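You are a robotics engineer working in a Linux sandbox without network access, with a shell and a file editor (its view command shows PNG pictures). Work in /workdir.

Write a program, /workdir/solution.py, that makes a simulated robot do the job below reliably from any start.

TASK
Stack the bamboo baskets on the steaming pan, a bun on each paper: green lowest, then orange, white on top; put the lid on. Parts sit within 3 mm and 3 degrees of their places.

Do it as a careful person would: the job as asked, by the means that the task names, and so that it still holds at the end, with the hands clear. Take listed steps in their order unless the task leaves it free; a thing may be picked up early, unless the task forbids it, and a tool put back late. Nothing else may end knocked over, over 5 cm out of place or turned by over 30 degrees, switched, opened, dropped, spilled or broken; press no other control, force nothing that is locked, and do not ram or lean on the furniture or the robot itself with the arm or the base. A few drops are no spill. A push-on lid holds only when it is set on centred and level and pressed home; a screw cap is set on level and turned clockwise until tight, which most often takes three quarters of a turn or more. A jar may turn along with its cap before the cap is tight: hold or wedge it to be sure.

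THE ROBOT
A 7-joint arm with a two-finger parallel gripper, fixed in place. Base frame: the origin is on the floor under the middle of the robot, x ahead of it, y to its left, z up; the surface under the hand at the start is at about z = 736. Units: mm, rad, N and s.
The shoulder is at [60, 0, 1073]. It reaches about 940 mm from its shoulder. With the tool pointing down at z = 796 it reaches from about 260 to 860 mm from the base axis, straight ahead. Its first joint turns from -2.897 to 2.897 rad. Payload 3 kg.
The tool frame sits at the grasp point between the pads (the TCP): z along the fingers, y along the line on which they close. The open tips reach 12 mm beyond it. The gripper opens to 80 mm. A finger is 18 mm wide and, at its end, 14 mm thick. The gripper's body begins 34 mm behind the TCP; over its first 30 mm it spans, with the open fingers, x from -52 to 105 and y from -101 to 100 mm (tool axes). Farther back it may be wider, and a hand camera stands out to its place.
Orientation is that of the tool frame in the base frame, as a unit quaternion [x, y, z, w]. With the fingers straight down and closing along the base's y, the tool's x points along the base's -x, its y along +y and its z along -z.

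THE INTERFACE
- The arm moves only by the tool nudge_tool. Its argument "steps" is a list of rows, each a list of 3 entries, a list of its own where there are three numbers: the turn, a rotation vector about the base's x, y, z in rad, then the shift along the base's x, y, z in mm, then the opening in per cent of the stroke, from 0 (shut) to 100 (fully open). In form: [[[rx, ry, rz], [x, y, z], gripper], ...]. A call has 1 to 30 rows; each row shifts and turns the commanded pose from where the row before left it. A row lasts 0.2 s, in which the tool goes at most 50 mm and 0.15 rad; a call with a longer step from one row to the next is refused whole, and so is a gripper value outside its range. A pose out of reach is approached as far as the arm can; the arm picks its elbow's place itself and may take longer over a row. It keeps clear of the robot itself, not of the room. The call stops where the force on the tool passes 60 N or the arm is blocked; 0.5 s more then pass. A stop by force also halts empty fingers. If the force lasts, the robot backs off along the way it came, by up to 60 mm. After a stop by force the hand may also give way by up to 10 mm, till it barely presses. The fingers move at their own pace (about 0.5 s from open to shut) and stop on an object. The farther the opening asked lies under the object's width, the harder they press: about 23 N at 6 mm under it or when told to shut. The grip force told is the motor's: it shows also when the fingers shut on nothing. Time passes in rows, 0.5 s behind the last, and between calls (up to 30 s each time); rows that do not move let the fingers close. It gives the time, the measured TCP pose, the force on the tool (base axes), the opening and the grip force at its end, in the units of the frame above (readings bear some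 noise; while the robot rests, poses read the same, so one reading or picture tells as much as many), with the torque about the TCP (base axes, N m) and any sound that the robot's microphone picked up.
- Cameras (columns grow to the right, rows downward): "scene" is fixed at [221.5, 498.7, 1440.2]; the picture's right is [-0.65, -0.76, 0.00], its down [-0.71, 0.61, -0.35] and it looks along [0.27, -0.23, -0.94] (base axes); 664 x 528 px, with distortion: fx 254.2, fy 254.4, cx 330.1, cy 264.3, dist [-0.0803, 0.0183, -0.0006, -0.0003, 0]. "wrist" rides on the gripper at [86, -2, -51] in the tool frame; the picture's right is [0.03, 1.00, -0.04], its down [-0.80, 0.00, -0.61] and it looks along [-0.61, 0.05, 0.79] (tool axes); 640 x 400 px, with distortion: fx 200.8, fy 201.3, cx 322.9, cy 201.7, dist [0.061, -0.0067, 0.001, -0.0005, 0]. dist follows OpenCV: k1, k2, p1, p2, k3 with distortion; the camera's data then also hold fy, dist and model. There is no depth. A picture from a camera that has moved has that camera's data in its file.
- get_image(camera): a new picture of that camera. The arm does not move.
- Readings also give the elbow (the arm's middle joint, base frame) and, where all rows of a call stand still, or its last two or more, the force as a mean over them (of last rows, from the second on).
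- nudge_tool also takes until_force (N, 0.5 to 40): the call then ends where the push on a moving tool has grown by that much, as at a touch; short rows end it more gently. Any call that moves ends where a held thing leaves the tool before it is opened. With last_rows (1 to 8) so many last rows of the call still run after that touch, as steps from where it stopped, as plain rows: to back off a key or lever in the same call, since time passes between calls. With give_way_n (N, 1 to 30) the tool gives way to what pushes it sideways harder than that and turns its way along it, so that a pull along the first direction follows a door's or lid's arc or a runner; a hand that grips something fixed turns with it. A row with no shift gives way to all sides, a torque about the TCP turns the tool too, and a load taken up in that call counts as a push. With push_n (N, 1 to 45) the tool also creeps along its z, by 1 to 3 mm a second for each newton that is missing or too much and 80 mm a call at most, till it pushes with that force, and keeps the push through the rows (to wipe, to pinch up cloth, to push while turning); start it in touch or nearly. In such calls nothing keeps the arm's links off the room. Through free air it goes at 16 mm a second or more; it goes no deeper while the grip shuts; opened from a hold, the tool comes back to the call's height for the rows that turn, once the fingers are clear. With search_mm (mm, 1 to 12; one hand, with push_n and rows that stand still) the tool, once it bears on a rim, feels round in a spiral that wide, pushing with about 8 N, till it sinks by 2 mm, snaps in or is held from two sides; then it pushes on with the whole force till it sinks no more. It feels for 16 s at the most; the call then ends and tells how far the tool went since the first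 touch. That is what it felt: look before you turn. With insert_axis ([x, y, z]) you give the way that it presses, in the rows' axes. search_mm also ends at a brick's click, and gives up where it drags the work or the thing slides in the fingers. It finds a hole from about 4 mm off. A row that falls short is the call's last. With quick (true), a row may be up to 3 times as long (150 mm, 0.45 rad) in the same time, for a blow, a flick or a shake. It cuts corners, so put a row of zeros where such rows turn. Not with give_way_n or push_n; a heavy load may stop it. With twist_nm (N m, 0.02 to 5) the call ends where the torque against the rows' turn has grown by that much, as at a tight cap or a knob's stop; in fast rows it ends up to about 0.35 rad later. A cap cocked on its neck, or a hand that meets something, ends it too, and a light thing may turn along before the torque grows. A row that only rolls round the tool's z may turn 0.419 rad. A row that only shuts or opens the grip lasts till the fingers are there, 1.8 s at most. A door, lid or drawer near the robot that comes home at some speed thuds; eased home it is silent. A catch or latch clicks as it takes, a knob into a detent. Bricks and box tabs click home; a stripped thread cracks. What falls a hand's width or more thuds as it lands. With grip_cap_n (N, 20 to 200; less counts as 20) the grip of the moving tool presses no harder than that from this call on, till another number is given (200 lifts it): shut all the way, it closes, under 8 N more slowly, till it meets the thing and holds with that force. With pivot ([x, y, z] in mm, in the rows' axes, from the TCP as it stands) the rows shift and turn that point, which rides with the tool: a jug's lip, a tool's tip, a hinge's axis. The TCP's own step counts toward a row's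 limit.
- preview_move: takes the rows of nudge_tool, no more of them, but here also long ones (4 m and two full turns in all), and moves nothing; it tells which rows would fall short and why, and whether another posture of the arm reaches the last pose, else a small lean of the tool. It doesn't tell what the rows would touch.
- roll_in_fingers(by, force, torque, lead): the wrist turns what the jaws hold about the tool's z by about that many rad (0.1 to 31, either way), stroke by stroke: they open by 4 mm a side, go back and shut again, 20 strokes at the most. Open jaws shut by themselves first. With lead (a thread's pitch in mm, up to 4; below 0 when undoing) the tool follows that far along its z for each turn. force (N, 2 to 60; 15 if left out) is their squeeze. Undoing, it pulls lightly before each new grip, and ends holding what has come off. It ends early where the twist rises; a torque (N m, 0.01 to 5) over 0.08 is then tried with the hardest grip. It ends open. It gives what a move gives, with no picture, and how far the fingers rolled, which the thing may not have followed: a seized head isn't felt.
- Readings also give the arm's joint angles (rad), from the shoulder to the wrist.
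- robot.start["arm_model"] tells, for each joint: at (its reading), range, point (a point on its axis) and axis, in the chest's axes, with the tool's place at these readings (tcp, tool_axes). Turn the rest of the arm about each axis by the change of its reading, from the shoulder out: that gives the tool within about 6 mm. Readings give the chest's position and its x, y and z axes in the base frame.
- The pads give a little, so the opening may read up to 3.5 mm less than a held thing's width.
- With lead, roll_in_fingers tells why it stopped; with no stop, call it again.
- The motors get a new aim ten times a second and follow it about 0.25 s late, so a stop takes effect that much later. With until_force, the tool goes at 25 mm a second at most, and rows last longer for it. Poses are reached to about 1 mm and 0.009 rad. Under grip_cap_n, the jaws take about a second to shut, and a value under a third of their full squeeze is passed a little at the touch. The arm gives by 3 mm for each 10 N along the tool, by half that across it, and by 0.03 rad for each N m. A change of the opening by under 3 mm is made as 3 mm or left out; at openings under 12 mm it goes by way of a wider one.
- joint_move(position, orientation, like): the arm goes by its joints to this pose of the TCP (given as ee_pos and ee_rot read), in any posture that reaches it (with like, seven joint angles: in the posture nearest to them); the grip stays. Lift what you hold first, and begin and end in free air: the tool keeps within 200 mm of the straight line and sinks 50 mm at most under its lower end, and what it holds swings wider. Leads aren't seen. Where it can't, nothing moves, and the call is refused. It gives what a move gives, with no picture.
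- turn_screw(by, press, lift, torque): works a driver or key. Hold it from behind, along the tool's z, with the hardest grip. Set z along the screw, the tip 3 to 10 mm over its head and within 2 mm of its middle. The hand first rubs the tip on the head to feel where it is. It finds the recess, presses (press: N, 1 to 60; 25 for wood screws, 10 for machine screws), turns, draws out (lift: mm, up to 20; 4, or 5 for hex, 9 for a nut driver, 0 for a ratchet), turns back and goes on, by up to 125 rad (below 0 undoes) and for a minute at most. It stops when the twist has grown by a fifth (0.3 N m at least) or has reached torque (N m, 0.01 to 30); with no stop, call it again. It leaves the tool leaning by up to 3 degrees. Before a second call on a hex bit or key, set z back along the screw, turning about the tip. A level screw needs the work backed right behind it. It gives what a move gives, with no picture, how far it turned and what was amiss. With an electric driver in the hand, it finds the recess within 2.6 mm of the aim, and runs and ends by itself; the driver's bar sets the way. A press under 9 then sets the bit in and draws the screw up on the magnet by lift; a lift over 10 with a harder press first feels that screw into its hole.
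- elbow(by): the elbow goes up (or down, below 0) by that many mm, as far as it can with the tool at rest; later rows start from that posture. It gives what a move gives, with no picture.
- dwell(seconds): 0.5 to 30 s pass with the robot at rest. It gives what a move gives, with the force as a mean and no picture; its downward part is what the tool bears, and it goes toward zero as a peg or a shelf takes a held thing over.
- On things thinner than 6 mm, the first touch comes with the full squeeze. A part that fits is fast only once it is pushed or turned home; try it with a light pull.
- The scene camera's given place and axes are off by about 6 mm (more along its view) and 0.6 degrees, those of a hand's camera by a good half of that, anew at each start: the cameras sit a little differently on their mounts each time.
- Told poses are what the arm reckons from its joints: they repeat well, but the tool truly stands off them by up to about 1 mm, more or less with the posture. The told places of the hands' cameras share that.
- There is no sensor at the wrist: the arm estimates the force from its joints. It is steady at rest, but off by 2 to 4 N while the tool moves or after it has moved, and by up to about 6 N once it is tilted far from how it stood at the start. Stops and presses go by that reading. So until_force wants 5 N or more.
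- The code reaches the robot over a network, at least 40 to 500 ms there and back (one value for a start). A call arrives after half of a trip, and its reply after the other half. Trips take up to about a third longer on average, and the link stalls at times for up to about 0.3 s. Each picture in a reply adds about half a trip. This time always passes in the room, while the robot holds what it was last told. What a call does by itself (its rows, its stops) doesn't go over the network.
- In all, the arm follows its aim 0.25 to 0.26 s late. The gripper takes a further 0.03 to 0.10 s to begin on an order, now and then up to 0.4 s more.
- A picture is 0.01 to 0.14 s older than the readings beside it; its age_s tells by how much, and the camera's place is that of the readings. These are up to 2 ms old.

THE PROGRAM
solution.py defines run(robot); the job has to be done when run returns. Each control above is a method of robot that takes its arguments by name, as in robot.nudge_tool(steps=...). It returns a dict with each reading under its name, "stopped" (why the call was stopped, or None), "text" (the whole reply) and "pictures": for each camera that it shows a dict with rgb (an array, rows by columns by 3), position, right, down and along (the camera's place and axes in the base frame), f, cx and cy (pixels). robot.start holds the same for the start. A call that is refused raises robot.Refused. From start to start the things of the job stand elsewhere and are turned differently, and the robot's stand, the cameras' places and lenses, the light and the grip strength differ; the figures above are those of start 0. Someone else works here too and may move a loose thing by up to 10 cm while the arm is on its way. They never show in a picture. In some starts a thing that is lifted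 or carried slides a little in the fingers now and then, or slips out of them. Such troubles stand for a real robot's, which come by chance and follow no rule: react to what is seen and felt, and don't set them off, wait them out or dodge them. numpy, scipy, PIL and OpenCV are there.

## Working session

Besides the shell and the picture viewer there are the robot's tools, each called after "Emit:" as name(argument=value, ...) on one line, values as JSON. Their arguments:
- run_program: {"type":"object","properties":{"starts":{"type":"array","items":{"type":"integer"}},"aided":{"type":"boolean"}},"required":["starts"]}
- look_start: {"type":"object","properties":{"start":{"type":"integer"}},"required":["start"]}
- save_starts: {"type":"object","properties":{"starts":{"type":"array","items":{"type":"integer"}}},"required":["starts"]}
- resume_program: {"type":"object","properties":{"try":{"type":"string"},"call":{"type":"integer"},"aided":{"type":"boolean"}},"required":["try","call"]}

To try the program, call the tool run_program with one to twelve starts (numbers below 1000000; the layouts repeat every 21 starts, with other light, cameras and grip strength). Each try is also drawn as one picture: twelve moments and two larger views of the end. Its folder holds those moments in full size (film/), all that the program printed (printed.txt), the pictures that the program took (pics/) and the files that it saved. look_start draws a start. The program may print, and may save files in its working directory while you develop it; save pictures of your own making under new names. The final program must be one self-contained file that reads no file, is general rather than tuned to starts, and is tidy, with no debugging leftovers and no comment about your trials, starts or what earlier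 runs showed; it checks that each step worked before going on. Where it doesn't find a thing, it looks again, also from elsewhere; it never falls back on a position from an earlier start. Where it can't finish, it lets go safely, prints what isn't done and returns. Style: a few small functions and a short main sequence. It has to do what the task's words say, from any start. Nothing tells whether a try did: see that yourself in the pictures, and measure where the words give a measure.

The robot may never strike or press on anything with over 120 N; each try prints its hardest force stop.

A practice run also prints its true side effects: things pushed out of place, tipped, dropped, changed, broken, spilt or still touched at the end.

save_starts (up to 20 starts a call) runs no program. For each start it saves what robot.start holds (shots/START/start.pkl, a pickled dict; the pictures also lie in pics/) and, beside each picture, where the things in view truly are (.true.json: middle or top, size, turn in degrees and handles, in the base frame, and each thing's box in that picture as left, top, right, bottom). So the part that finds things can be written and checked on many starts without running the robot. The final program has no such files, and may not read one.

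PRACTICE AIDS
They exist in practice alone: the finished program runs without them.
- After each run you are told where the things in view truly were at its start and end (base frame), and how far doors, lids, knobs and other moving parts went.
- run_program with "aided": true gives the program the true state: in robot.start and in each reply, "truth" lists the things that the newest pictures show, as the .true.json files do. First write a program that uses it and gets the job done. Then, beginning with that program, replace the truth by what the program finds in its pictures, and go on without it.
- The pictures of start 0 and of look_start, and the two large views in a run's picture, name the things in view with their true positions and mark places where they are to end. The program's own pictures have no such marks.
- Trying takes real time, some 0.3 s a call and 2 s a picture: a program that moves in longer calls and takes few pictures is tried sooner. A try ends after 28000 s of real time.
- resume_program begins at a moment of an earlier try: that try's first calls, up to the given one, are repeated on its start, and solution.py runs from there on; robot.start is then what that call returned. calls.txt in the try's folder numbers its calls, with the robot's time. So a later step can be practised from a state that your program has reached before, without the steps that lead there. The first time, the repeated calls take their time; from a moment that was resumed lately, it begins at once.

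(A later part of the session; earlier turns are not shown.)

Emit:
run_program(starts=[63,64,65,66,67,68,69,70,71,72,73], aided=true)

```text
start 63: the program ran to its end; ended at 775 s after 324 calls; force stops 0; side effects: none; picture: runs/021_start63/film.png
truly, at the start (base frame, mm): steaming pan middle [523.0, 388.0, 767.0], turned 53.0 degrees; small bamboo basket middle [409.0, 536.0, 760.0], turned -28.0 degrees; frozen green bun middle [782.0, 202.0, 755.0], turned -146.0 degrees; frozen green bun middle [724.0, 158.0, 755.0], turned 35.0 degrees; frozen green bun middle [714.0, 291.0, 755.0], turned -96.0 degrees; small bamboo basket middle [484.0, 771.0, 760.0], turned -6.0 degrees; frozen orange bun middle [627.0, 253.0, 755.0], turned 129.0 degrees; frozen orange bun middle [608.0, 182.0, 755.0], turned 16.0 degrees; frozen orange bun middle [789.0, 288.0, 755.0], turned -51.0 degrees; small bamboo basket middle [637.0, 587.0, 760.0], turned 10.0 degrees; frozen white bun middle [697.0, 230.0, 755.0], turned 20.0 degrees; frozen white bun middle [665.0, 190.0, 755.0], turned 66.0 degrees; frozen white bun middle [664.0, 301.0, 755.0], turned -109.0 degrees; woven basket lid middle [203.0, 636.0, 763.0], turned -23.0 degrees
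truly, at the end (base frame, mm): steaming pan middle [524.0, 388.0, 767.0], turned 53.0 degrees; small bamboo basket middle [524.0, 390.0, 903.0], turned -67.0 degrees; small bamboo basket middle [525.0, 388.0, 817.0], turned -66.0 degrees; small bamboo basket middle [525.0, 389.0, 860.0], turned -67.0 degrees; woven basket lid middle [524.0, 389.0, 948.0], turned -65.0 degrees
Trying again: the bun is not where it was.
Trying again: the lid slipped out of the fingers.
The steamer is stacked, filled and covered.

start 64: the program ran to its end; ended at 870 s after 363 calls; force stops 0; side effects: none; picture: runs/021_start64/film.png
truly, at the start (base frame, mm): steaming pan middle [570.0, -69.0, 764.0], turned -79.0 degrees; small bamboo basket middle [556.0, 126.0, 757.0], turned -89.0 degrees; frozen green bun middle [577.0, -335.0, 751.0], turned 136.0 degrees; frozen green bun middle [636.0, -334.0, 751.0], turned 66.0 degrees; frozen green bun middle [723.0, -391.0, 751.0], turned -176.0 degrees; small bamboo basket middle [767.0, 39.0, 757.0], turned 108.0 degrees; frozen orange bun middle [575.0, -396.0, 751.0], turned 153.0 degrees; frozen orange bun middle [652.0, -269.0, 751.0], turned 117.0 degrees; frozen orange bun middle [728.0, -303.0, 751.0], turned -178.0 degrees; small bamboo basket middle [489.0, 324.0, 757.0], turned 96.0 degrees; frozen white bun middle [578.0, -278.0, 751.0], turned -74.0 degrees; frozen white bun middle [663.0, -407.0, 751.0], turned -130.0 degrees; frozen white bun middle [703.0, -237.0, 751.0], turned 36.0 degrees; woven basket lid middle [814.0, 243.0, 759.0], turned -94.0 degrees
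truly, at the end (base frame, mm): steaming pan middle [570.0, -69.0, 764.0], turned -79.0 degrees; small bamboo basket middle [571.0, -69.0, 905.0], turned -78.0 degrees; small bamboo basket middle [572.0, -70.0, 816.0], turned 161.0 degrees; small bamboo basket middle [572.0, -70.0, 860.0], turned 41.0 degrees; woven basket lid middle [570.0, -69.0, 953.0], turned -94.0 degrees
The steamer is stacked, filled and covered.

start 65: the program ran to its end; ended at 975 s after 382 calls; force stops 0; side effects: none; picture: runs/021_start65/film.png
truly, at the start (base frame, mm): steaming pan middle [448.0, 49.0, 772.0], turned -66.0 degrees; small bamboo basket middle [766.0, 192.0, 765.0], turned 109.0 degrees; frozen green bun middle [555.0, -238.0, 760.0], turned 95.0 degrees; frozen green bun middle [547.0, -149.0, 760.0], turned -125.0 degrees; frozen green bun middle [679.0, -191.0, 760.0], turned 18.0 degrees; small bamboo basket middle [701.0, 448.0, 765.0], turned -164.0 degrees; frozen orange bun middle [661.0, -138.0, 760.0], turned -53.0 degrees; frozen orange bun middle [603.0, -167.0, 760.0], turned 173.0 degrees; frozen orange bun middle [734.0, -287.0, 760.0], turned -148.0 degrees; small bamboo basket middle [391.0, 488.0, 765.0], turned -131.0 degrees; frozen white bun middle [611.0, -216.0, 760.0], turned 20.0 degrees; frozen white bun middle [650.0, -306.0, 760.0], turned -94.0 degrees; frozen white bun middle [590.0, -315.0, 760.0], turned 69.0 degrees; woven basket lid middle [414.0, 240.0, 768.0], turned 157.0 degrees
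truly, at the end (base frame, mm): steaming pan middle [437.0, 53.0, 772.0], turned -64.0 degrees; small bamboo basket middle [437.0, 53.0, 860.0], turned -177.0 degrees; small bamboo basket middle [436.0, 52.0, 819.0], turned 63.0 degrees; small bamboo basket middle [437.0, 54.0, 901.0], turned -177.0 degrees; woven basket lid middle [436.0, 53.0, 944.0], turned 160.0 degrees
The steamer is stacked, filled and covered.

start 66: the program ran to its end; ended at 704 s after 278 calls; force stops 0; side effects: none; picture: runs/021_start66/film.png
truly, at the start (base frame, mm): steaming pan middle [598.0, 293.0, 781.0], turned -68.0 degrees; small bamboo basket middle [369.0, 440.0, 774.0], turned 46.0 degrees; frozen green bun middle [800.0, 129.0, 768.0], turned -64.0 degrees; frozen green bun middle [737.0, 192.0, 768.0], turned -114.0 degrees; frozen green bun middle [743.0, 88.0, 768.0], turned 174.0 degrees; small bamboo basket middle [274.0, 693.0, 774.0], turned -43.0 degrees; frozen orange bun middle [778.0, 45.0, 768.0], turned -152.0 degrees; frozen orange bun middle [876.0, 115.0, 768.0], turned -121.0 degrees; frozen orange bun middle [704.0, 145.0, 768.0], turned -60.0 degrees; small bamboo basket middle [731.0, 481.0, 774.0], turned -67.0 degrees; frozen white bun middle [844.0, 161.0, 768.0], turned 20.0 degrees; frozen white bun middle [845.0, 71.0, 768.0], turned -46.0 degrees; frozen white bun middle [812.0, 203.0, 768.0], turned 90.0 degrees; woven basket lid middle [582.0, 581.0, 777.0], turned -39.0 degrees
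truly, at the end (base frame, mm): steaming pan middle [598.0, 293.0, 781.0], turned -68.0 degrees; small bamboo basket middle [598.0, 294.0, 836.0], turned 52.0 degrees; small bamboo basket middle [598.0, 294.0, 932.0], turned -68.0 degrees; small bamboo basket middle [599.0, 294.0, 884.0], turned -68.0 degrees; woven basket lid middle [598.0, 292.0, 982.0], turned -58.0 degrees
The steamer is stacked, filled and covered.

start 67: the program ran to its end; ended at 1072 s after 405 calls; force stops 0; side effects: none; picture: runs/021_start67/film.png
truly, at the start (base frame, mm): steaming pan middle [495.0, 469.0, 774.0], turned 165.0 degrees; small bamboo basket middle [304.0, 580.0, 768.0], turned -34.0 degrees; frozen green bun middle [792.0, 319.0, 762.0], turned -168.0 degrees; frozen green bun middle [746.0, 262.0, 762.0], turned -132.0 degrees; frozen green bun middle [743.0, 358.0, 762.0], turned 80.0 degrees; small bamboo basket middle [579.0, 713.0, 768.0], turned -11.0 degrees; frozen orange bun middle [698.0, 399.0, 762.0], turned -115.0 degrees; frozen orange bun middle [663.0, 365.0, 762.0], turned 162.0 degrees; frozen orange bun middle [654.0, 302.0, 762.0], turned 40.0 degrees; small bamboo basket middle [118.0, 786.0, 768.0], turned -125.0 degrees; frozen white bun middle [745.0, 429.0, 762.0], turned -168.0 degrees; frozen white bun middle [793.0, 390.0, 762.0], turned -67.0 degrees; frozen white bun middle [811.0, 263.0, 762.0], turned 73.0 degrees; woven basket lid middle [385.0, 763.0, 770.0], turned -56.0 degrees
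truly, at the end (base frame, mm): steaming pan middle [490.0, 472.0, 774.0], turned 166.0 degrees; small bamboo basket middle [490.0, 473.0, 912.0], turned -75.0 degrees; small bamboo basket middle [489.0, 473.0, 825.0], turned -75.0 degrees; small bamboo basket middle [490.0, 473.0, 869.0], turned 165.0 degrees; woven basket lid middle [489.0, 473.0, 958.0], turned -31.0 degrees
Trying again: the basket is not where it was.
Trying again: the bun is not where it was.
The steamer is stacked, filled and covered.

start 68: the program ran to its end; ended at 1051 s after 437 calls; force stops 0; side effects: none; picture: runs/021_start68/film.png
truly, at the start (base frame, mm): steaming pan middle [544.0, 393.0, 763.0], turned -15.0 degrees; small bamboo basket middle [288.0, 414.0, 756.0], turned 33.0 degrees; frozen green bun middle [686.0, 203.0, 751.0], turned 101.0 degrees; frozen green bun middle [697.0, 77.0, 751.0], turned -106.0 degrees; frozen green bun middle [635.0, 127.0, 751.0], turned -136.0 degrees; small bamboo basket middle [665.0, 606.0, 756.0], turned -148.0 degrees; frozen orange bun middle [591.0, 156.0, 751.0], turned -110.0 degrees; frozen orange bun middle [631.0, 198.0, 751.0], turned -162.0 degrees; frozen orange bun middle [715.0, 244.0, 751.0], turned 112.0 degrees; small bamboo basket middle [103.0, 592.0, 756.0], turned -35.0 degrees; frozen white bun middle [745.0, 206.0, 751.0], turned 102.0 degrees; frozen white bun middle [722.0, 143.0, 751.0], turned 85.0 degrees; frozen white bun middle [673.0, 270.0, 751.0], turned -17.0 degrees; woven basket lid middle [345.0, 696.0, 758.0], turned -24.0 degrees
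truly, at the end (base frame, mm): steaming pan middle [544.0, 393.0, 763.0], turned -15.0 degrees; small bamboo basket middle [544.0, 393.0, 853.0], turned 46.0 degrees; small bamboo basket middle [543.0, 393.0, 811.0], turned 165.0 degrees; small bamboo basket middle [543.0, 393.0, 895.0], turned -74.0 degrees; woven basket lid middle [544.0, 393.0, 939.0], turned -48.0 degrees
Trying again: the bun slipped out of the fingers.
Trying again: the hand met something beside the bun.
The steamer is stacked, filled and covered.

start 69: the program ran to its end; ended at 682 s after 298 calls; force stops 1, the hardest at 60 N; side effects: none; picture: runs/021_start69/film.png
truly, at the start (base frame, mm): steaming pan middle [376.0, 548.0, 768.0], turned -37.0 degrees; small bamboo basket middle [224.0, 663.0, 760.0], turned -21.0 degrees; frozen green bun middle [527.0, 495.0, 754.0], turned 12.0 degrees; frozen green bun middle [510.0, 365.0, 754.0], turned -25.0 degrees; frozen green bun middle [638.0, 323.0, 754.0], turned -1.0 degrees; small bamboo basket middle [257.0, 844.0, 760.0], turned -126.0 degrees; frozen orange bun middle [674.0, 458.0, 754.0], turned -31.0 degrees; frozen orange bun middle [520.0, 424.0, 754.0], turned -36.0 degrees; frozen orange bun middle [622.0, 472.0, 754.0], turned 88.0 degrees; small bamboo basket middle [420.0, 785.0, 760.0], turned 121.0 degrees; frozen white bun middle [574.0, 372.0, 754.0], turned 22.0 degrees; frozen white bun middle [588.0, 423.0, 754.0], turned -99.0 degrees; frozen white bun middle [642.0, 395.0, 754.0], turned -120.0 degrees; woven basket lid middle [26.0, 725.0, 763.0], turned -47.0 degrees
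truly, at the end (base frame, mm): steaming pan middle [382.0, 550.0, 768.0], turned -37.0 degrees; small bamboo basket middle [383.0, 550.0, 821.0], turned -37.0 degrees; small bamboo basket middle [383.0, 550.0, 867.0], turned -157.0 degrees; small bamboo basket middle [383.0, 550.0, 913.0], turned 83.0 degrees; woven basket lid middle [383.0, 549.0, 962.0], turned -83.0 degrees
The steamer is stacked, filled and covered.

start 70: the program ran to its end; ended at 888 s after 356 calls; force stops 0; side effects: none; picture: runs/021_start70/film.png
truly, at the start (base frame, mm): steaming pan middle [570.0, -125.0, 776.0], turned -96.0 degrees; small bamboo basket middle [580.0, 95.0, 769.0], turned -71.0 degrees; frozen green bun middle [540.0, -373.0, 762.0], turned 81.0 degrees; frozen green bun middle [629.0, -466.0, 762.0], turned 72.0 degrees; frozen green bun middle [685.0, -459.0, 762.0], turned 11.0 degrees; small bamboo basket middle [812.0, 257.0, 769.0], turned -5.0 degrees; frozen orange bun middle [696.0, -304.0, 762.0], turned -145.0 degrees; frozen orange bun middle [604.0, -336.0, 762.0], turned 150.0 degrees; frozen orange bun middle [545.0, -318.0, 762.0], turned 173.0 degrees; small bamboo basket middle [833.0, -38.0, 769.0], turned 7.0 degrees; frozen white bun middle [630.0, -391.0, 762.0], turned 138.0 degrees; frozen white bun middle [544.0, -478.0, 762.0], turned 101.0 degrees; frozen white bun middle [691.0, -359.0, 762.0], turned -166.0 degrees; woven basket lid middle [466.0, 347.0, 772.0], turned -109.0 degrees
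truly, at the end (base frame, mm): steaming pan middle [570.0, -125.0, 776.0], turned -96.0 degrees; small bamboo basket middle [570.0, -125.0, 879.0], turned -96.0 degrees; small bamboo basket middle [571.0, -126.0, 831.0], turned -95.0 degrees; small bamboo basket middle [570.0, -125.0, 926.0], turned 22.0 degrees; woven basket lid middle [570.0, -125.0, 976.0], turned -157.0 degrees
Trying again: the bun slipped out of the fingers.
The steamer is stacked, filled and covered.

start 71: the program ran to its end; ended at 763 s after 301 calls; force stops 0; side effects: none; picture: runs/021_start71/film.png
truly, at the start (base frame, mm): steaming pan middle [507.0, -122.0, 765.0], turned -91.0 degrees; small bamboo basket middle [674.0, -121.0, 758.0], turned 150.0 degrees; frozen green bun middle [444.0, -466.0, 753.0], turned -26.0 degrees; frozen green bun middle [494.0, -426.0, 753.0], turned 127.0 degrees; frozen green bun middle [461.0, -367.0, 753.0], turned -86.0 degrees; small bamboo basket middle [486.0, 114.0, 758.0], turned -13.0 degrees; frozen orange bun middle [396.0, -422.0, 753.0], turned -42.0 degrees; frozen orange bun middle [544.0, -342.0, 753.0], turned 23.0 degrees; frozen orange bun middle [520.0, -491.0, 753.0], turned 72.0 degrees; small bamboo basket middle [651.0, 348.0, 758.0], turned -179.0 degrees; frozen white bun middle [578.0, -382.0, 753.0], turned 75.0 degrees; frozen white bun middle [452.0, -322.0, 753.0], turned -137.0 degrees; frozen white bun middle [548.0, -430.0, 753.0], turned -170.0 degrees; woven basket lid middle [854.0, 113.0, 761.0], turned -95.0 degrees; soup bun tray middle [494.0, -413.0, 740.0], turned -123.0 degrees
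truly, at the end (base frame, mm): steaming pan middle [507.0, -123.0, 765.0], turned -91.0 degrees; small bamboo basket middle [507.0, -123.0, 895.0], turned -91.0 degrees; small bamboo basket middle [507.0, -123.0, 854.0], turned -91.0 degrees; small bamboo basket middle [507.0, -124.0, 812.0], turned 149.0 degrees; woven basket lid middle [505.0, -123.0, 938.0], turned -107.0 degrees
The steamer is stacked, filled and covered.

start 72: the program ran to its end; ended at 841 s after 314 calls; force stops 0; side effects: none; picture: runs/021_start72/film.png
truly, at the start (base frame, mm): steaming pan middle [646.0, -64.0, 774.0], turned -171.0 degrees; small bamboo basket middle [569.0, 127.0, 767.0], turned -76.0 degrees; frozen green bun middle [654.0, -360.0, 761.0], turned 2.0 degrees; frozen green bun middle [612.0, -255.0, 761.0], turned 114.0 degrees; frozen green bun middle [734.0, -239.0, 761.0], turned -97.0 degrees; small bamboo basket middle [846.0, 246.0, 767.0], turned 13.0 degrees; frozen orange bun middle [591.0, -301.0, 761.0], turned -98.0 degrees; frozen orange bun middle [718.0, -359.0, 761.0], turned 94.0 degrees; frozen orange bun middle [583.0, -378.0, 761.0], turned 148.0 degrees; small bamboo basket middle [618.0, 388.0, 767.0], turned -31.0 degrees; frozen white bun middle [660.0, -295.0, 761.0], turned -63.0 degrees; frozen white bun middle [729.0, -296.0, 761.0], turned 2.0 degrees; frozen white bun middle [670.0, -240.0, 761.0], turned -32.0 degrees; woven basket lid middle [905.0, -32.0, 770.0], turned -89.0 degrees
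truly, at the end (base frame, mm): steaming pan middle [646.0, -64.0, 774.0], turned -171.0 degrees; small bamboo basket middle [646.0, -64.0, 914.0], turned -111.0 degrees; small bamboo basket middle [646.0, -65.0, 826.0], turned 8.0 degrees; small bamboo basket middle [646.0, -64.0, 870.0], turned -111.0 degrees; woven basket lid middle [645.0, -64.0, 961.0], turned -160.0 degrees
The steamer is stacked, filled and covered.

start 73: the program ran to its end; ended at 705 s after 281 calls; force stops 0; side effects: none; picture: runs/021_start73/film.png
truly, at the start (base frame, mm): steaming pan middle [468.0, 326.0, 776.0], turned -56.0 degrees; small bamboo basket middle [328.0, 507.0, 769.0], turned -34.0 degrees; frozen green bun middle [825.0, 93.0, 763.0], turned -176.0 degrees; frozen green bun middle [713.0, 277.0, 763.0], turned -110.0 degrees; frozen green bun middle [863.0, 215.0, 763.0], turned -23.0 degrees; small bamboo basket middle [643.0, 553.0, 769.0], turned 109.0 degrees; frozen orange bun middle [768.0, 176.0, 763.0], turned -96.0 degrees; frozen orange bun middle [819.0, 168.0, 763.0], turned -99.0 degrees; frozen orange bun middle [672.0, 135.0, 763.0], turned -128.0 degrees; small bamboo basket middle [310.0, 704.0, 769.0], turned 49.0 degrees; frozen white bun middle [729.0, 132.0, 763.0], turned -56.0 degrees; frozen white bun middle [789.0, 273.0, 763.0], turned 82.0 degrees; frozen white bun middle [695.0, 228.0, 763.0], turned 171.0 degrees; woven basket lid middle [517.0, 756.0, 772.0], turned -74.0 degrees
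truly, at the end (base frame, mm): steaming pan middle [468.0, 326.0, 776.0], turned -56.0 degrees; small bamboo basket middle [468.0, 326.0, 871.0], turned -57.0 degrees; small bamboo basket middle [468.0, 325.0, 827.0], turned 64.0 degrees; small bamboo basket middle [468.0, 326.0, 915.0], turned 63.0 degrees; woven basket lid middle [468.0, 325.0, 961.0], turned 149.0 degrees
The steamer is stacked, filled and covered.
```

```bash
cd /workdir && python3 dev/sum.py 021; grep -n "60 N\|passed\|blocked" runs/021_start69/trace.txt | cut -c1-300
```

```text
021_start63 bggggbooobbwwwll | b1.2 b1.1 b1.9! b1.5 l0.9
      g0.2 g1.9 g0.7 dyaw0 | o1.0 o0.9 o0.7 dyaw0 | w0.8 w0.2 w1.1 dyaw0
021_start64 bggggggbooobbbwwwl | b0.4 b0.4 b3.7! b2.9! b0.7 l0.4
      g1.5 g1.0 g1.2 dyaw0 | o1.2 o1.8 o2.2 dyaw1 | w0.3 w1.9 w0.7 dyaw-1
021_start65 bgggbbbbooobwwwwl | b1.1 b2.0! b11.6! b1.9! b0.4 b1.2 l0.4
      g1.7 g0.6 g0.6 dyaw-0 | o0.8 o0.5 o1.6 dyaw0 | w1.2 w1.2 w0.8 dyaw0
021_start66 bgggbooobwwwl | b1.1 b1.5 b1.4 l0.4
      g0.6 g0.7 g1.1 dyaw-1 | o0.5 o0.6 o0.8 dyaw-0 | w2.5 w0.7 w0.6 dyaw0
021_start67 bbbgggbooobbwwwwl | b0.5 b0.9 b2.0! b1.3 l1.1
      g0.7 g0.5 g1.0 dyaw-1 | o0.9 o0.5 o0.7 dyaw-0 | w0.5 w0.6 w0.8 dyaw0
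021_start68 bgggboooooooooobwwwl | b0.6 b0.3 b0.8 l0.2
      g1.3 g0.8 g2.1 dyaw1 | o1.8 o0.9 o1.2 dyaw0 | w1.9 w1.1 w0.7 dyaw0
021_start69 bbgggbooobwwwl | b7.9! b0.9 b0.5 b0.8 l0.4
      g0.7 g0.8 g1.9 dyaw0 | o0.7 o0.3 o0.6 dyaw0 | w0.7 w0.8 w0.3 dyaw1
021_start70 bgggboooobwwwl | b1.1 b0.7 b0.1 l0.4
      g0.4 g1.9 g0.7 dyaw-1 | o1.0 o1.1 o0.4 dyaw-1 | w0.5 w1.0 w0.5 dyaw0
021_start71 bgggbbooobwwwl | b1.4 b2.3! b0.2 b0.4 l1.4
      g1.6 g0.9 g1.6 dyaw-0 | o1.1 o0.6 o0.9 dyaw0 | w0.8 w0.6 w1.8 dyaw-0
021_start72 bgggbooobwwwl | b0.9 b0.3 b0.6 l1.1
      g0.7 g1.0 g1.1 dyaw0 | o1.0 o1.0 o0.7 dyaw-0 | w0.1 w0.7 w1.1 dyaw0
021_start73 bgggbooobwwwl | b0.9 b0.6 b0.8 l1.1
      g1.4 g0.5 g0.4 dyaw-0 | o1.4 o1.0 o0.7 dyaw0 | w1.0 w0.4 w0.4 dyaw0
49:   #40 t78 try_stacking/pick/grip n1 [161.  626.3 775.4] miss [0.3 0.1 0.5] 0.010 F [0.4 0.5 1.5] w 9.4 42.7 stopped in row 1: the force on the tool passed its limit at 60 N (the readings are from after the stop); the commanded pose is now the measured one 
```

```bash
cd /workdir && sed -n 40,90p runs/021_start69/trace.txt | cut -c1-230 | sed 's/try_stacking/TS/; s/stopped in row \([0-9]*\): the force on the tool changed.*/TOUCH \1/'
```

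```text
see_top (0.1s) pan [376.1 548.1 734.4] sup 0.00 tilt 0.0 err [ 0.1  0.1 -0.1] ttilt 0 diff [ 0.2 -0. ]
on_top (0.2s) None
   #35 t68 TS/find/find_standing/look_closely/look/travel/swing n9 [175.  690.6 906.3] miss [-0.4  0.7  0.2] 0.007 F [ 0.5 -0.1  0.2] w 79.9 0.0  
   #36 PIC 17 TS/find/find_standing/look_closely/look
note (2.1s) seen BBL known BBBLgggooowww
plan_grip (0.1s) basket [223.9 662.7 734.4] sup 0.98 tilt 0.0 err [-0.1 -0.3  0.6] ttilt 0 value 12.0 twist 0.68 pitch/roll [0.0, 0.0] stretch 554
   #37 t73 TS/pick/travel/swing n10 [159.9 625.6 821.6] miss [-0.4 -0.4 -0.6] 0.008 F [ 0.6 -0.1  0.8] w 29.2 0.0  
   #38 PIC 18 TS/pick/confirm
   #39 t77 TS/pick/lower n13 [160.7 626.2 774.9] miss [0.4 0.2 0.7] 0.003 F [-0.1  0.7  0.3] w 29.2 0.0  
   #40 t78 TS/pick/grip n1 [161.  626.3 775.4] miss [0.3 0.1 0.5] 0.010 F [0.4 0.5 1.5] w 9.4 42.7 stopped in row 1: the force on the tool passed its limit at 60 N (the readings are from after the stop); the commanded po
hold (0.0s) basket [224.5 663.1 734.4] sup 0.98 tilt 0.0 err [0.5 0.1 0.6] ttilt 0 local [ -0.1 -73.1  41.5]
   #41 t80 TS/pick/lift/rise n6 [160.3 626.7 787.8] miss [-0.7  0.4  0.4] 0.011 F [-0.1  0.3 -1.4] w 9.4 42.2  
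   #42 t84 TS/aim_at_seat/travel/swing n14 [464.8 570.8 871.7] miss [ 0.  -0.2 -0.7] 0.005 F [0.3 0.  0.1] w 9.4 42.7  
   #43 PIC 19 TS/aim_at_seat
hold (0.0s) basket [535.6 589.9 831.5] sup 0.95 tilt 0.6 err [-0.1 -0.   0.7] ttilt 1 local [ -0.3 -73.2  40.4]
see_top (0.1s) pan [375.4 548.1 734.4] sup 0.00 tilt 0.0 err [-0.6  0.1 -0.1] ttilt 0 diff [-0.7 -0. ]
   #44 t86 TS/put/travel/swing n9 [305.1 529.1 858.2] miss [ 0.4 -0.5 -0.2] 0.005 F [ 0.2 -0.2 -0.8] w 9.4 42.8  
   #45 t88 TS/put/set_down/lower n6 [304.4 530.2 844.2] miss [-0.3  0.6  0.6] 0.005 F [-1.  -0.9 -0.5] w 9.4 42.7  
   #46 t91 TS/put/set_down/lower n9 [304.5 530.3 835.5] miss [-0.2  0.7  2.4] 0.006 F [-1.  -1.8  4.8] w 9.4 42.9  
   #47 t92 TS/put/set_down/let_go/grip n1 [304.5 530.3 835.5] miss [0. 0. 0.] 0.000 F [-0.6 -0.5  0.1] w 29.2 0.0  
   #48 PIC 20 TS/put/set_down/let_go
   #49 t96 TS/put/set_down/let_go n12 [304.9 529.8 833.3] miss [ 0.4 -0.5 -2.2] 0.004 F [ 0.2  0.1 -0.4] w 29.2 0.1  
   #50 t97 TS/put/set_down/let_go/rise n6 [304.1 529.4 877.8] miss [-0.8 -0.4 -0.5] 0.000 F [-1.3 -0.1 -0.5] w 29.2 0.1  
   #51 t100 TS/on_top/look/travel/swing n9 [336.9 588.8 947.9] miss [0.7 0.1 0.4] 0.005 F [-0.8 -1.7  0.6] w 29.2 0.0  
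   #52 PIC 21 TS/on_top/look
   #53 t104 TS/on_top/check_from_sides/look/travel/swing n15 [455.5 557.5 954.3] miss [-0.1  0.2 -0.7] 0.004 F [-0.4  0.5  0.9] w 29.2 0.0  
   #54 PIC 22 TS/on_top/check_from_sides/look
   #55 t110 TS/on_top/check_from_sides/look/travel/swing n28 [318.4 519.9 954.9] miss [ 0.4  0.4 -0.1] 0.009 F [0.1 0.5 1.2] w 29.2 0.0  
   #56 PIC 23 TS/on_top/check_from_sides/look
on_top (0.2s) basket [383.7 550.2 795.4] sup 0.95 tilt 0.3 err [-0.4  0.1  0.6] ttilt 0 off [7.6 2.1 0.2] axis [7.6 2.1] False proud 0.6 PAN pan [376.1 548.1 734.4] sup 0.00 tilt 0.0 err [-5.9 -1.9 -0.1] ttilt 0
plan_grip (0.1s) basket [383.7 550.2 795.4] sup 0.95 tilt 0.3 err [-0.4  0.1  0.6] ttilt 0 value 12.0 twist 0.99 pitch/roll [-0.0, -0.0] stretch 487
   #57 t115 TS/pick/travel/swing n18 [320.2 513.8 874.7] miss [ 0.2  0.5 -0.2] 0.008 F [-0.1 -0.4  0.2] w 29.2 0.1  
   #58 PIC 24 TS/pick/confirm
   #59 t118 TS/pick/lower n11 [319.7 513.4 835.4] miss [-0.3  0.1  0.5] 0.006 F [0.3 1.4 0.9] w 29.2 0.0  
   #60 t120 TS/pick/grip n1 [319.7 513.3 835.5] miss [ 0.  -0.1  0.1] 0.002 F [0.4 1.3 0.9] w 9.0 43.9  
hold (0.0s) basket [383.4 550.1 795.4] sup 0.95 tilt 0.3 err [-0.6 -0.   0.6] ttilt 0 local [  0.5 -73.4  40.5]
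   #61 t122 TS/pick/lift/rise n6 [319.4 512.9 846.8] miss [-0.3 -0.4 -0.7] 0.002 F [ 0.4  0.9 -0.7] w 9.0 43.6  
   #62 t124 TS/aim_at_seat/travel/swing n9 [454.2 595.8 892.3] miss [-0.1 -0.   0. ] 0.009 F [-0.4 -1.  -1.6] w 9.0 43.8  
   #63 PIC 25 TS/aim_at_seat
hold (0.0s) basket [516.4 634.7 853.5] sup 0.96 tilt 0.7 err [ 0.2 -0.1  1.7] ttilt 1 local [ -1.2 -73.1  39.2]
see_top (0.1s) pan [382.  549.6 734.4] sup 0.00 tilt 0.0 err [-0.  -0.4 -0.1] ttilt 0 diff [-0.  0.]
   #64 t127 TS/put/travel/swing n9 [319.3 512.7 858.4] miss [0.5 0.  0.3] 0.003 F [ 0.1  0.6 -0.2] w 9.0 44.0  
   #65 t130 TS/put/set_down/lower n7 [318.7 512.9 843.3] miss [-0.1  0.2  0. ] 0.003 F [-0.6 -0.3 -0.1] w 9.0 44.3  
   #66 t132 TS/put/set_down/lower n9 [319.  512.6 835.2] miss [ 0.2 -0.1  2.4] 0.007 F [-1.3  0.   0.7] w 9.0 44.3 TOUCH 9
   #67 t133 TS/put/set_down/let_go/grip n1 [319.  512.6 835.2] miss [0. 0. 0.] 0.000 F [-1.4  0.3  0. ] w 29.2 0.2  
   #68 PIC 26 TS/put/set_down/let_go
   #69 t135 TS/put/set_down/let_go/rise n6 [319.  512.7 879.7] miss [ 0.   0.1 -0.5] 0.000 F [ 0.3 -0.4 -0.2] w 29.2 0.0  
   #70 t138 TS/on_top/look/travel/swing n8 [342.  590.3 948.1] miss [-0.4 -0.1  0.6] 0.005 F [-0.1 -0.5  1.2] w 29.2 0.1  
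   #71 PIC 27 TS/on_top/look
   #72 t142 TS/on_top/check_from_sides/look/travel/swing n15 [454.7 557.7 955.1] miss [ 0.3  0.1 -0. ] 0.006 F [-0.2 -0.4  0.3] w 29.2 0.0  
   #73 PIC 28 TS/on_top/check_from_sides/look
```

```bash
cd /workdir && grep -c "passed its limit" runs/*/trace.txt | grep -v ":0"; echo; grep -c "let_go n" runs/0{17,18,19,20,21}*/trace.txt | grep -v ":0"; echo; grep -h "try_stacking/put/set_down/let_go/grip" runs/0{17,18,19,20,21}*/trace.txt | wc -l; for s in 65 67; do echo == $s; grep -n "^on_top\|let_go n\|SETBACK" runs/021_start$s/trace.txt | cut -c1-250; done
```

```text
runs/021_start69/trace.txt:1

runs/017_start47/trace.txt:1
runs/021_start65/trace.txt:1
runs/021_start67/trace.txt:1
runs/021_start69/trace.txt:1
runs/021_start71/trace.txt:1

102
== 65
43:on_top (0.2s) None
73:on_top (0.2s) basket [446.5  49.5 795.8] sup 0.94 tilt 0.2 err [0.5 0.4 0.1] ttilt 0 off [-1.   0.4 -0.3] axis [-1.   0.4] True proud -0.1 PAN pan [447.5  49.1 742.2] sup 0.00 tilt 0.0 err [-0.5  0.1 -0. ] ttilt 0
156:on_top (0.2s) None
185:on_top (0.3s) basket [445.9  49.5 836.8] sup 0.91 tilt 0.2 err [-0.2  0.5  0.1] ttilt 0 off [-1.3  0.3 -0.1] axis [-1.9  0.7] False proud 0.1 PAN pan [447.8  48.8 742.2] sup 0.84 tilt 0.0 err [-0.2 -0.2 -0. ] ttilt 0
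207:   #159 t401 try_stacking/put/set_down/let_go n12 [496.    7.  873.7] miss [-0.9  0.  -1.4] 0.003 F [-1.2  1.2  0.5] w 27.4 0.9  
215:on_top (0.3s) basket [436.3  49.9 836.8] sup 0.92 tilt 0.3 err [ 0.2 -0.1  0. ] ttilt 0 off [-10.9   0.7  -0.2] axis [-11.5   1.1] False proud 0.1 PAN pan [447.8  48.8 742.2] sup 0.84 tilt 0.0 err [11.8 -4.2 -0. ] ttilt 0
239:on_top (0.3s) basket [435.7  51.4 836.8] sup 0.91 tilt 0.4 err [-0.4  0.3  0.1] ttilt 0 off [-0.5 -0.8 -0.1] axis [-1.2 -1.5] False proud 0.3 PAN pan [436.9  52.9 742.2] sup 0.92 tilt 0.0 err [ 0.9 -0.1 -0. ] ttilt 0
263:on_top (0.2s) basket [436.5  53.1 836.7] sup 0.91 tilt 0.1 err [-0.5  0.1 -0.1] ttilt 0 off [ 0.4  1.  -0.3] axis [-0.2  0.3] True proud -0.1 PAN pan [436.7  52.8 742.2] sup 0.92 tilt 0.0 err [ 0.7 -0.2 -0. ] ttilt 0
342:on_top (0.1s) None
388:on_top (0.3s) basket [436.5  54.  877.8] sup 0.92 tilt 0.2 err [-0.5 -0.1  0. ] ttilt 0 off [-0.  1. -0.] axis [0.  1.2] True proud 0.1 PAN pan [436.5  52.8 742.2] sup 1.00 tilt 0.0 err [ 0.5 -0.2 -0. ] ttilt 0
492:on_top (0.1s) None
520:on_top (0.2s) lid [436.5  53.6 917.7] sup 0.96 tilt 0.2 err [ 0.6  0.5 -0.7] ttilt 0 off [-0.   0.1 -1. ] axis [0.1 0.4] True proud -0.8 PAN pan [436.4  53.2 742.2] sup 0.99 tilt 0.0 err [-0.6  0.2 -0. ] ttilt 0
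== 67
41:on_top (0.2s) None
64:   #52 t112 try_stacking/put/set_down/let_go n12 [429.7 493.3 838.4] miss [-0.5 -0.2 -0.3] 0.003 F [0.7 1.6 0.6] w 28.6 0.1  
69:on_top (0.4s) None
79:SETBACK the basket is not where it was
83:on_top (0.2s) None
120:on_top (0.3s) basket [488.6 472.8 800.1] sup 0.95 tilt 0.4 err [-0.3  0.6 -0.1] ttilt 0 off [-0.4  0.3  0.2] axis [-0.4  0.3] True proud 0.6 PAN pan [489.1 472.5 742.5] sup 0.00 tilt 0.0 err [-0.9  0.5  0.2] ttilt 0
198:on_top (0.2s) None
308:on_top (0.3s) basket [489.2 473.3 843.6] sup 0.94 tilt 0.4 err [-0.7  0.2 -0.6] ttilt 0 off [0.2 0.5 0. ] axis [0.1 0.9] True proud 0.5 PAN pan [489.1 472.5 742.5] sup 0.00 tilt 0.0 err [-0.9  0.5  0.2] ttilt 0
387:on_top (0.2s) None
421:on_top (0.3s) basket [489.3 474.2 887.3] sup 0.92 tilt 0.4 err [-0.6  0.1  0. ] ttilt 0 off [0.3 1.4 0.1] axis [0.5 1.9] False proud 0.6 PAN pan [488.8 472.2 742.5] sup 0.98 tilt 0.0 err [-1.2  0.2  0.2] ttilt 0
446:on_top (0.2s) basket [489.5 473.4 887.3] sup 0.91 tilt 0.5 err [-0.4  0.3  0.1] ttilt 0 off [0.3 0.7 0.1] axis [0.3 1.3] True proud 0.7 PAN pan [489.1 472.1 742.5] sup 0.92 tilt 0.0 err [-0.9  0.1  0.2] ttilt 0
479:SETBACK the bun is not where it was
536:on_top (0.4s) None
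572:on_top (0.2s) lid [489.1 473.7 930.5] sup 0.97 tilt 0.2 err [ 0.2  0.6 -0.2] ttilt 0 off [-0.1  0.8 -0.2] axis [-0.   1.1] True proud 0.0 PAN pan [489.1 472.6 742.5] sup 1.00 tilt 0.0 err [-0.9  0.6  0.2] ttilt 0
```

```bash
cd /workdir && grep -n "orangebun\|SETBACK\|^inspect" runs/021_start68/trace.txt | grep -v "^[0-9]*:hold" | cut -c1-190 | sed -n 5,75p
```

```text
185:inspect_basket (1.1s) none
189:plan_grip (2.3s) orangebun [630.9 198.5 735.5] sup 1.13 tilt 0.0 err [-0.1  0.5 -1. ] ttilt 0 value 8.7 twist 0.01 pitch/roll [0.3, 0.0] stretch 592
207:inspect_basket (1.1s) 
208:      orangebun [535.2 358.6 840.5] sup 1.16 tilt 0.0 err [ 0.2 -0.4  0.1] ttilt 0 off 1.2
212:plan_grip (2.5s) orangebun [591.4 156.2 735.5] sup 1.08 tilt 0.0 err [ 0.4  0.2 -1. ] ttilt 0 value 8.2 twist 0.58 pitch/roll [0.3, 0.0] stretch 532
231:inspect_basket (1.1s) 
232:      orangebun [535.2 358.5 840.5] sup 1.10 tilt 0.0 err [ 0.2 -0.5  0.1] ttilt 0 off 1.2
233:      orangebun [578.3 403.8 840.5] sup 1.09 tilt 0.0 err [ 0.3 -0.2  0.1] ttilt 0 off 1.9
237:plan_grip (2.9s) orangebun [715.5 244.5 735.5] sup 1.18 tilt 0.0 err [ 0.5  0.5 -1. ] ttilt 0 value 7.1 twist 1.56 pitch/roll [-0.1, -0.15] stretch 593
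245:SETBACK the bun slipped out of the fingers
249:inspect_basket (1.1s) 
250:      orangebun [535.5 358.7 840.5] sup 1.12 tilt 0.0 err [ 0.5 -0.3  0.1] ttilt 0 off 1.2
251:      orangebun [578.5 403.9 840.5] sup 1.11 tilt 0.0 err [ 0.5 -0.1  0.1] ttilt 0 off 1.8
265:examine (2.0s) orangebun [605.1 249.9 758.2] sup 0.96 tilt 129.8 err [ 0.7  0.2 -1.1] ttilt 125 FROM orangebun [608.2 244.8 731.7] sup 0.78 tilt 0.0 err [-5.8  0.8 -3.8] ttilt 125
266:find_fallen (5.9s) orangebun [605.1 249.9 758.2] sup 0.96 tilt 129.8 err [ 0.7  0.2 -1.1] ttilt 125
267:plan_grip (1.6s) orangebun [603.3 250.9 748.7] sup 0.96 tilt 74.5 err [ 1.3 -0.2  2.5] ttilt 125 value 6.0 twist 2.43 pitch/roll [-0.36, -0.37] stretch 541
268:plan_grip (1.8s) orangebun [603.3 250.9 748.7] sup 0.96 tilt 74.5 err [ 1.3 -0.2  2.5] ttilt 125 value 6.0 twist 2.43 pitch/roll [-0.36, -0.37] stretch 541
283:inspect_basket (1.1s) 
284:      orangebun [535.4 358.5 840.5] sup 1.17 tilt 0.0 err [ 0.4 -0.5  0.1] ttilt 0 off 1.2
285:      orangebun [578.4 403.7 840.5] sup 1.14 tilt 0.0 err [ 0.4 -0.3  0.1] ttilt 0 off 1.8
299:examine (2.4s) orangebun [285.6 419.5 743.2] sup 1.00 tilt 52.8 err [ 0.5 -0.4  0. ] ttilt 52 FROM orangebun [287.7 412.9 731.7] sup 0.83 tilt 0.0 err [-1.3  3.9 -5.8] ttilt 52
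300:find_fallen (6.0s) orangebun [285.6 419.5 743.2] sup 1.00 tilt 52.8 err [ 0.5 -0.4  0. ] ttilt 52
301:plan_grip (0.2s) orangebun [285.6 419.5 743.2] sup 1.00 tilt 52.8 err [ 0.5 -0.4  0. ] ttilt 52 value 11.6 twist 3.72 pitch/roll [0.9, -0.22] stretch 357
302:plan_grip (0.2s) orangebun [285.6 419.5 743.2] sup 1.00 tilt 52.8 err [ 0.5 -0.4  0. ] ttilt 52 value 11.6 twist 3.72 pitch/roll [0.9, -0.22] stretch 357
307:SETBACK the hand met something beside the bun
311:inspect_basket (1.1s) 
312:      orangebun [535.3 358.8 840.5] sup 1.17 tilt 0.0 err [ 0.3 -0.2  0.1] ttilt 0 off 1.2
313:      orangebun [578.3 403.9 840.5] sup 1.12 tilt 0.0 err [ 0.3 -0.1  0.1] ttilt 0 off 1.7
428:examine (1.8s) orangebun [285.6 419.5 743.2] sup 1.00 tilt 53.4 err [ 0.5 -0.5 -0.1] ttilt 52 FROM orangebun [280.8 413.9 731.7] sup 0.82 tilt 0.0 err [-8.2  4.9 -5.8] ttilt 52
429:find_fallen (5.1s) orangebun [285.6 419.5 743.2] sup 1.00 tilt 53.4 err [ 0.5 -0.5 -0.1] ttilt 52
430:plan_grip (1.5s) orangebun [285.6 419.5 743.2] sup 1.00 tilt 53.4 err [ 0.5 -0.5 -0.1] ttilt 52 value 10.8 twist 1.04 pitch/roll [-0.47, -0.16] stretch 351
431:plan_grip (1.4s) orangebun [285.6 419.5 743.2] sup 1.00 tilt 53.4 err [ 0.5 -0.5 -0.1] ttilt 52 value 10.8 twist 1.04 pitch/roll [-0.47, -0.16] stretch 351
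445:inspect_basket (1.1s) 
446:      orangebun [535.3 358.9 840.5] sup 1.14 tilt 0.0 err [ 0.3 -0.1  0.1] ttilt 0 off 1.2
447:      orangebun [578.3 404.  840.5] sup 1.08 tilt 0.0 err [ 0.3 -0.   0.1] ttilt 0 off 1.7
453:find_fallen (3.2s) orangebun [290.  411.5 731.7] sup 1.17 tilt 0.0 err [ 0.   0.5 -0.8] ttilt 0
454:plan_grip (2.7s) orangebun [290.  411.5 731.7] sup 1.17 tilt 0.0 err [ 0.   0.5 -0.8] ttilt 0 value 8.6 twist 1.03 pitch/roll [0.3, 0.0] stretch 434
474:inspect_basket (1.1s) 
475:      orangebun [535.  358.8 840.5] sup 1.15 tilt 0.0 err [ 0.  -0.2  0.1] ttilt 0 off 1.2
476:      orangebun [518.2 418.4 840.5] sup 1.13 tilt 0.0 err [-0.8  0.4  0.1] ttilt 0 off 1.4
477:      orangebun [578.1 404.  840.5] sup 1.12 tilt 0.0 err [0.1 0.  0.1] ttilt 0 off 1.9
513:inspect_basket (1.0s) none
535:inspect_basket (1.0s) 
558:inspect_basket (0.9s) 
586:inspect_basket (0.9s) 
```

```bash
cd /workdir && sed -n 42,92p runs/021_start67/trace.txt | grep -v "swing" | cut -c1-200 | sed 's/try_stacking/TS/; s/stopped in row \([0-9]*\): the force on the tool changed.*/TOUCH \1/'; cat dev/show.py; cat dev/common.py
```

```text
   #36 PIC 17 TS/find/find_standing/look_closely/look
note (2.1s) seen B known BBBLgggoooww
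plan_grip (0.1s) basket [117.3 786.2 742.5] sup 0.96 tilt 0.0 err [-0.7  0.2 -0.8] ttilt 0 value 12.0 twist 0.89 pitch/roll [0.0, 0.0] stretch 651
   #38 PIC 18 TS/pick/confirm
   #39 t86 TS/pick/lower n13 [ 72.7 733.5 780.2] miss [-0.   0.4  0.1] 0.005 F [-0.6  1.1 -1.2] w 28.6 0.0  
   #40 t88 TS/pick/grip n1 [ 72.6 733.9 781.5] miss [-0.1  0.4  1.3] 0.014 F [0.6 2.  2.4] w 8.5 41.0  
hold (0.0s) basket [117.7 786.6 742.5] sup 0.96 tilt 0.0 err [-0.3  0.6 -0.8] ttilt 0 local [  0.6 -69.1  39.5]
   #41 t90 TS/pick/lift/rise n6 [ 72.5 733.8 792.3] miss [-0.1 -0.1 -1.2] 0.014 F [ 0.5  0.1 -2.4] w 8.5 40.2  
   #43 PIC 19 TS/aim_at_seat
hold (0.0s) basket [650.4 414.4 836.4] sup 0.91 tilt 0.8 err [-0.3  0.1  0.2] ttilt 1 local [ -0.5 -68.6  39.1]
see_top (0.1s) pan [495.1 469.4 742.5] sup 0.00 tilt 0.0 err [0.1 0.4 0.2] ttilt 0 diff [ 0.1 -0.1]
   #45 t100 TS/put/set_down/lower n7 [429.8 493.6 846.1] miss [ 0.   0.2 -0.3] 0.008 F [ 1.6  0.5 -1.1] w 8.5 40.1  
   #46 t103 TS/put/set_down/lower n9 [430.4 493.8 838. ] miss [0.6 0.4 2.1] 0.007 F [-0.6  0.5  3. ] w 8.5 39.8  
   #47 t105 TS/put/set_down n3 [429.8 492.8 838. ] miss [ 0.  -0.6 -1. ] 0.002 F [0.5 1.4 2.2] w 8.5 40.1  
   #48 t106 TS/put/set_down n3 [429.3 493.9 838.1] miss [-0.5  0.5 -0.9] 0.002 F [0.1 0.9 0.2] w 8.5 40.3  
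   #49 t108 TS/put/set_down n3 [430.  493.5 838.6] miss [ 0.2  0.1 -0.4] 0.002 F [ 0.9  1.2 -1.5] w 8.5 40.4  
   #50 t109 TS/put/set_down/let_go/grip n1 [430.2 493.5 838.7] miss [0.2 0.  0.1] 0.011 F [ 1.1  2.  -0.6] w 28.6 0.2  
   #51 PIC 20 TS/put/set_down/let_go
   #52 t112 TS/put/set_down/let_go n12 [429.7 493.3 838.4] miss [-0.5 -0.2 -0.3] 0.003 F [0.7 1.6 0.6] w 28.6 0.1  
   #53 t115 TS/put/set_down/let_go/rise n6 [429.7 492.8 882.6] miss [ 0.  -0.5 -0.8] 0.005 F [ 1.3  0.8 -2.2] w 28.6 0.1  
   #55 PIC 21 TS/on_top/look
see_top (0.1s) None
on_top (0.4s) None
   #57 PIC 22 TS/find/find_standing/look_closely/look
note (2.5s) seen B known BBLgggoooww
   #59 PIC 23 TS/find/find_standing/look_closely/look
note (2.6s) seen B known BLgggoooww
plan_grip (0.1s) basket [303.6 580.8 742.5] sup 0.72 tilt 0.0 err [-0.4  0.8 -0.8] ttilt 0 value 12.0 twist 0.85 pitch/roll [0.0, 0.0] stretch 496
   #61 PIC 24 TS/pick/confirm
SETBACK the basket is not where it was
   #63 PIC 25 TS/on_top/look
see_top (0.1s) pan [489.1 472.5 742.5] sup 0.00 tilt 0.0 err [-0.9  0.5  0.2] ttilt 0 diff [0. 0.]
on_top (0.2s) None
   #65 PIC 26 TS/find/find_standing/look_closely/look
note (2.8s) seen L known Lgggoooww
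   #67 PIC 27 TS/find/find_standing/sweep/look
note (2.3s) seen gggooowwww known Lgggooowwww
   #69 PIC 28 TS/find/find_standing/sweep/look
note (2.6s) seen B known BLgggooowwww
from common import *
ims=[]; C={}
for a in sys.argv[1:]:
    run,I=a.split(':'); L=C.setdefault(run,None) or load(run); C[run]=L
    for i in map(int,I.split(',')):
        j=job_at(L[i]); v=j.arm.view(); ims.append(cv2.putText(draw(v,j.stack[-1:]+j.buns+[t for t in j.loose if v.overlooks(t.pos)]+([j.arm.held()] if j.arm.load else [])),f'{run} {i}',(5,15),0,.5,(255,255,0)))
        print(i,L[i][0],'twist %.2f'%twist(j.arm.pos,j.arm.rot),Rotation.from_matrix(j.arm.rot@DOWN).as_euler('ZYX')[1:])
save(ims)
import pickle,glob,time,sys,itertools
from full import *
np.set_printoptions(precision=2,suppress=True,linewidth=200)
cal=pickle.load(open('dev/cal.pkl','rb'))
def corners(box): return np.array(list(itertools.product(*box.T)))
def wview(r,l,m):
    v=View(r['pictures']['wrist'],m); R=Rotation.from_quat(l['ee_rot']).as_matrix()
    return v.without([corners(b)@R.T+l['ee_pos'] for b in hand_boxes(l['width'])[:8]]+[corners(np.array([[-21,-102,-60],[21,102,-34]]))@R.T+l['ee_pos']])
def kind(t):
    n=t['name']; return 'bun' if 'frozen' in n else 'basket' if 'bamboo' in n else 'lid' if 'lid' in n else 'pan' if 'pan' in n else 'other'
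def draw(v,things,z=1):
    im=cv2.resize((v.rgb*(.5+.5*v.clear[...,None])).astype(np.uint8),None,fx=z,fy=z,interpolation=cv2.INTER_CUBIC)
    for t in things:
        p,n=model_edges(v,t)
        for q in (v.project(p)+.5)*z-.5: cv2.circle(im,tuple(np.round(q).astype(int)),0 if z==1 else 1,{'basket':(255,0,0),'lid':(0,0,255),'bun':(255,0,255),'pan':(0,255,0)}[t.kind],-1)
    return im
def save(ims,name='dev/v1.png',cols=2):
    ims=list(ims)
    while len(ims)%cols: ims.append(ims[0]*0)
    cv2.imwrite(name,np.vstack([np.hstack(ims[i:i+cols]) for i in range(0,len(ims),cols)])[...,::-1])
class Fake:
    Refused=KeyError
    def __init__(s,e): s.start=e[2]; s.e=e
    def get_image(s,camera): return s.e[1]
def load(run): return pickle.load(open(glob.glob(f'runs/{run}/log.pkl')[0],'rb'))
def job_at(e):
    j=Job(Fake(e)); d=e[3]; j.arm.mount=d['mount']; j.table=d['table']; j.arm.gains=d.get('gains',1.); j.tray_rim=d.get('tray_rim',j.tray_rim); j.scale=d['scale']; j.leaflet=d['leaflet']; j.arm.opening=d['opening']; j.arm.load=d['load'] and Thing(**d['load'])
    for k in ('stack','buns','loose'): setattr(j,k,[Thing(**t) for t in d[k]])
    return j
def crop(v,c,things=(),half=85,z=2):
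    im=np.pad(draw(v,things,z),((600,600),(600,600),(0,0))); x,y=np.clip((v.project(c)*z+600).astype(int),half*z,[im.shape[1]-half*z,im.shape[0]-half*z]); h=half*z
    return im[y-h:y+h,x-h:x+h].copy()
Thing.tilt = property(lambda s: np.arccos(min(s.rot[2, 2], 1.0)))
```

```bash
cd /workdir && python3 dev/show.py 021_start67:20,21,22,23,24,25,26,27; grep -n "thud\|sound" runs/021_start67/trace.txt | cut -c1-200 | head; sed -n 92,122p runs/021_start67/trace.txt | grep -v "swing" | cut -c1-200 | sed 's/try_stacking/TS/; s/stopped in row \([0-9]*\): the force on the tool changed.*/TOUCH \1/'
```

```text
20 try_stacking/put/set_down/let_go twist 0.31 [ 0.02 -0.03]
21 try_stacking/on_top/look twist 1.22 [0.35 0.  ]
22 try_stacking/find/find_standing/look_closely/look twist 1.24 [ 0.34 -0.  ]
23 try_stacking/find/find_standing/look_closely/look twist 2.23 [0.35 0.  ]
24 try_stacking/pick/confirm twist 0.85 [-0.   -0.01]
25 try_stacking/on_top/look twist 1.22 [ 0.34 -0.  ]
26 try_stacking/find/find_standing/look_closely/look twist 1.21 [ 0.36 -0.  ]
27 try_stacking/find/find_standing/sweep/look twist 1.28 [0.2 0. ]
note (2.6s) seen B known BLgggooowwww
   #71 PIC 29 TS/find/find_standing/look_closely/look
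note (2.5s) seen B known BLgggooowwww
plan_grip (0.6s) basket [577.5 712.3 742.5] sup 0.96 tilt 0.0 err [-1.5 -0.7 -0.8] ttilt 0 value 10.6 twist 2.62 pitch/roll [0.45, 0.0] stretch 699
   #73 PIC 30 TS/pick/confirm
   #74 t176 TS/pick/lower n13 [601.2 647.3 780.5] miss [-0.1  0.2  0.4] 0.009 F [-0.7  1.   1.3] w 28.6 0.0  
   #75 t177 TS/pick/grip n1 [601.2 647.4 780.6] miss [0.  0.1 0.1] 0.004 F [-0.8  0.9  1.1] w 8.8 41.0  
hold (0.0s) basket [577.4 712.6 742.5] sup 0.96 tilt 0.0 err [-1.6 -0.4 -0.8] ttilt 0 local [-16.4 -69.3  34.6]
   #76 t179 TS/pick/lift/rise n6 [601.2 647.8 792.1] miss [ 0.   0.4 -0.5] 0.008 F [-0.5  1.  -0.4] w 8.8 40.3  
   #78 PIC 31 TS/aim_at_seat
hold (0.0s) basket [601.2 592.4 835.3] sup 0.85 tilt 0.8 err [-0.5 -0.4  0.1] ttilt 1 local [-15.8 -68.5  35.2]
see_top (0.1s) pan [489.3 472.4 742.5] sup 0.00 tilt 0.0 err [-0.7  0.4  0.2] ttilt 0 diff [ 0.3 -0.1]
   #80 t188 TS/put/set_down/lower n6 [441.5 423.  845.7] miss [ 0.4  0.4 -0.5] 0.003 F [-0.1  1.4 -0.9] w 8.8 40.0  
   #81 t191 TS/put/set_down/lower n9 [441.4 423.  838.3] miss [0.3 0.4 2.6] 0.003 F [0.6 1.3 4. ] w 8.8 39.5  
   #82 t192 TS/put/set_down n3 [440.6 422.4 838.2] miss [-0.5 -0.2 -1.1] 0.003 F [0.9 2.6 2.7] w 8.8 40.2  
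   #83 t194 TS/put/set_down/let_go/grip n1 [440.4 422.3 838.1] miss [-0.2 -0.1 -0.1] 0.002 F [0.  2.1 0.3] w 28.9 0.1  
   #84 PIC 32 TS/put/set_down/let_go
   #85 t197 TS/put/set_down/let_go/rise n6 [440.5 421.9 881.8] miss [ 0.1 -0.4 -1.3] 0.000 F [ 0.9  1.1 -0.6] w 28.9 0.1  
   #87 PIC 33 TS/on_top/look
   #89 PIC 34 TS/on_top/check_from_sides/look
   #91 PIC 35 TS/on_top/check_from_sides/look
on_top (0.3s) basket [488.6 472.8 800.1] sup 0.95 tilt 0.4 err [-0.3  0.6 -0.1] ttilt 0 off [-0.4  0.3  0.2] axis [-0.4  0.3] True proud 0.6 PAN pan [489.1 472.5 742.5] sup 0.00 tilt 0.0 err [-0.9  0.
   #93 PIC 36 try_filling/inspect_basket/look
```

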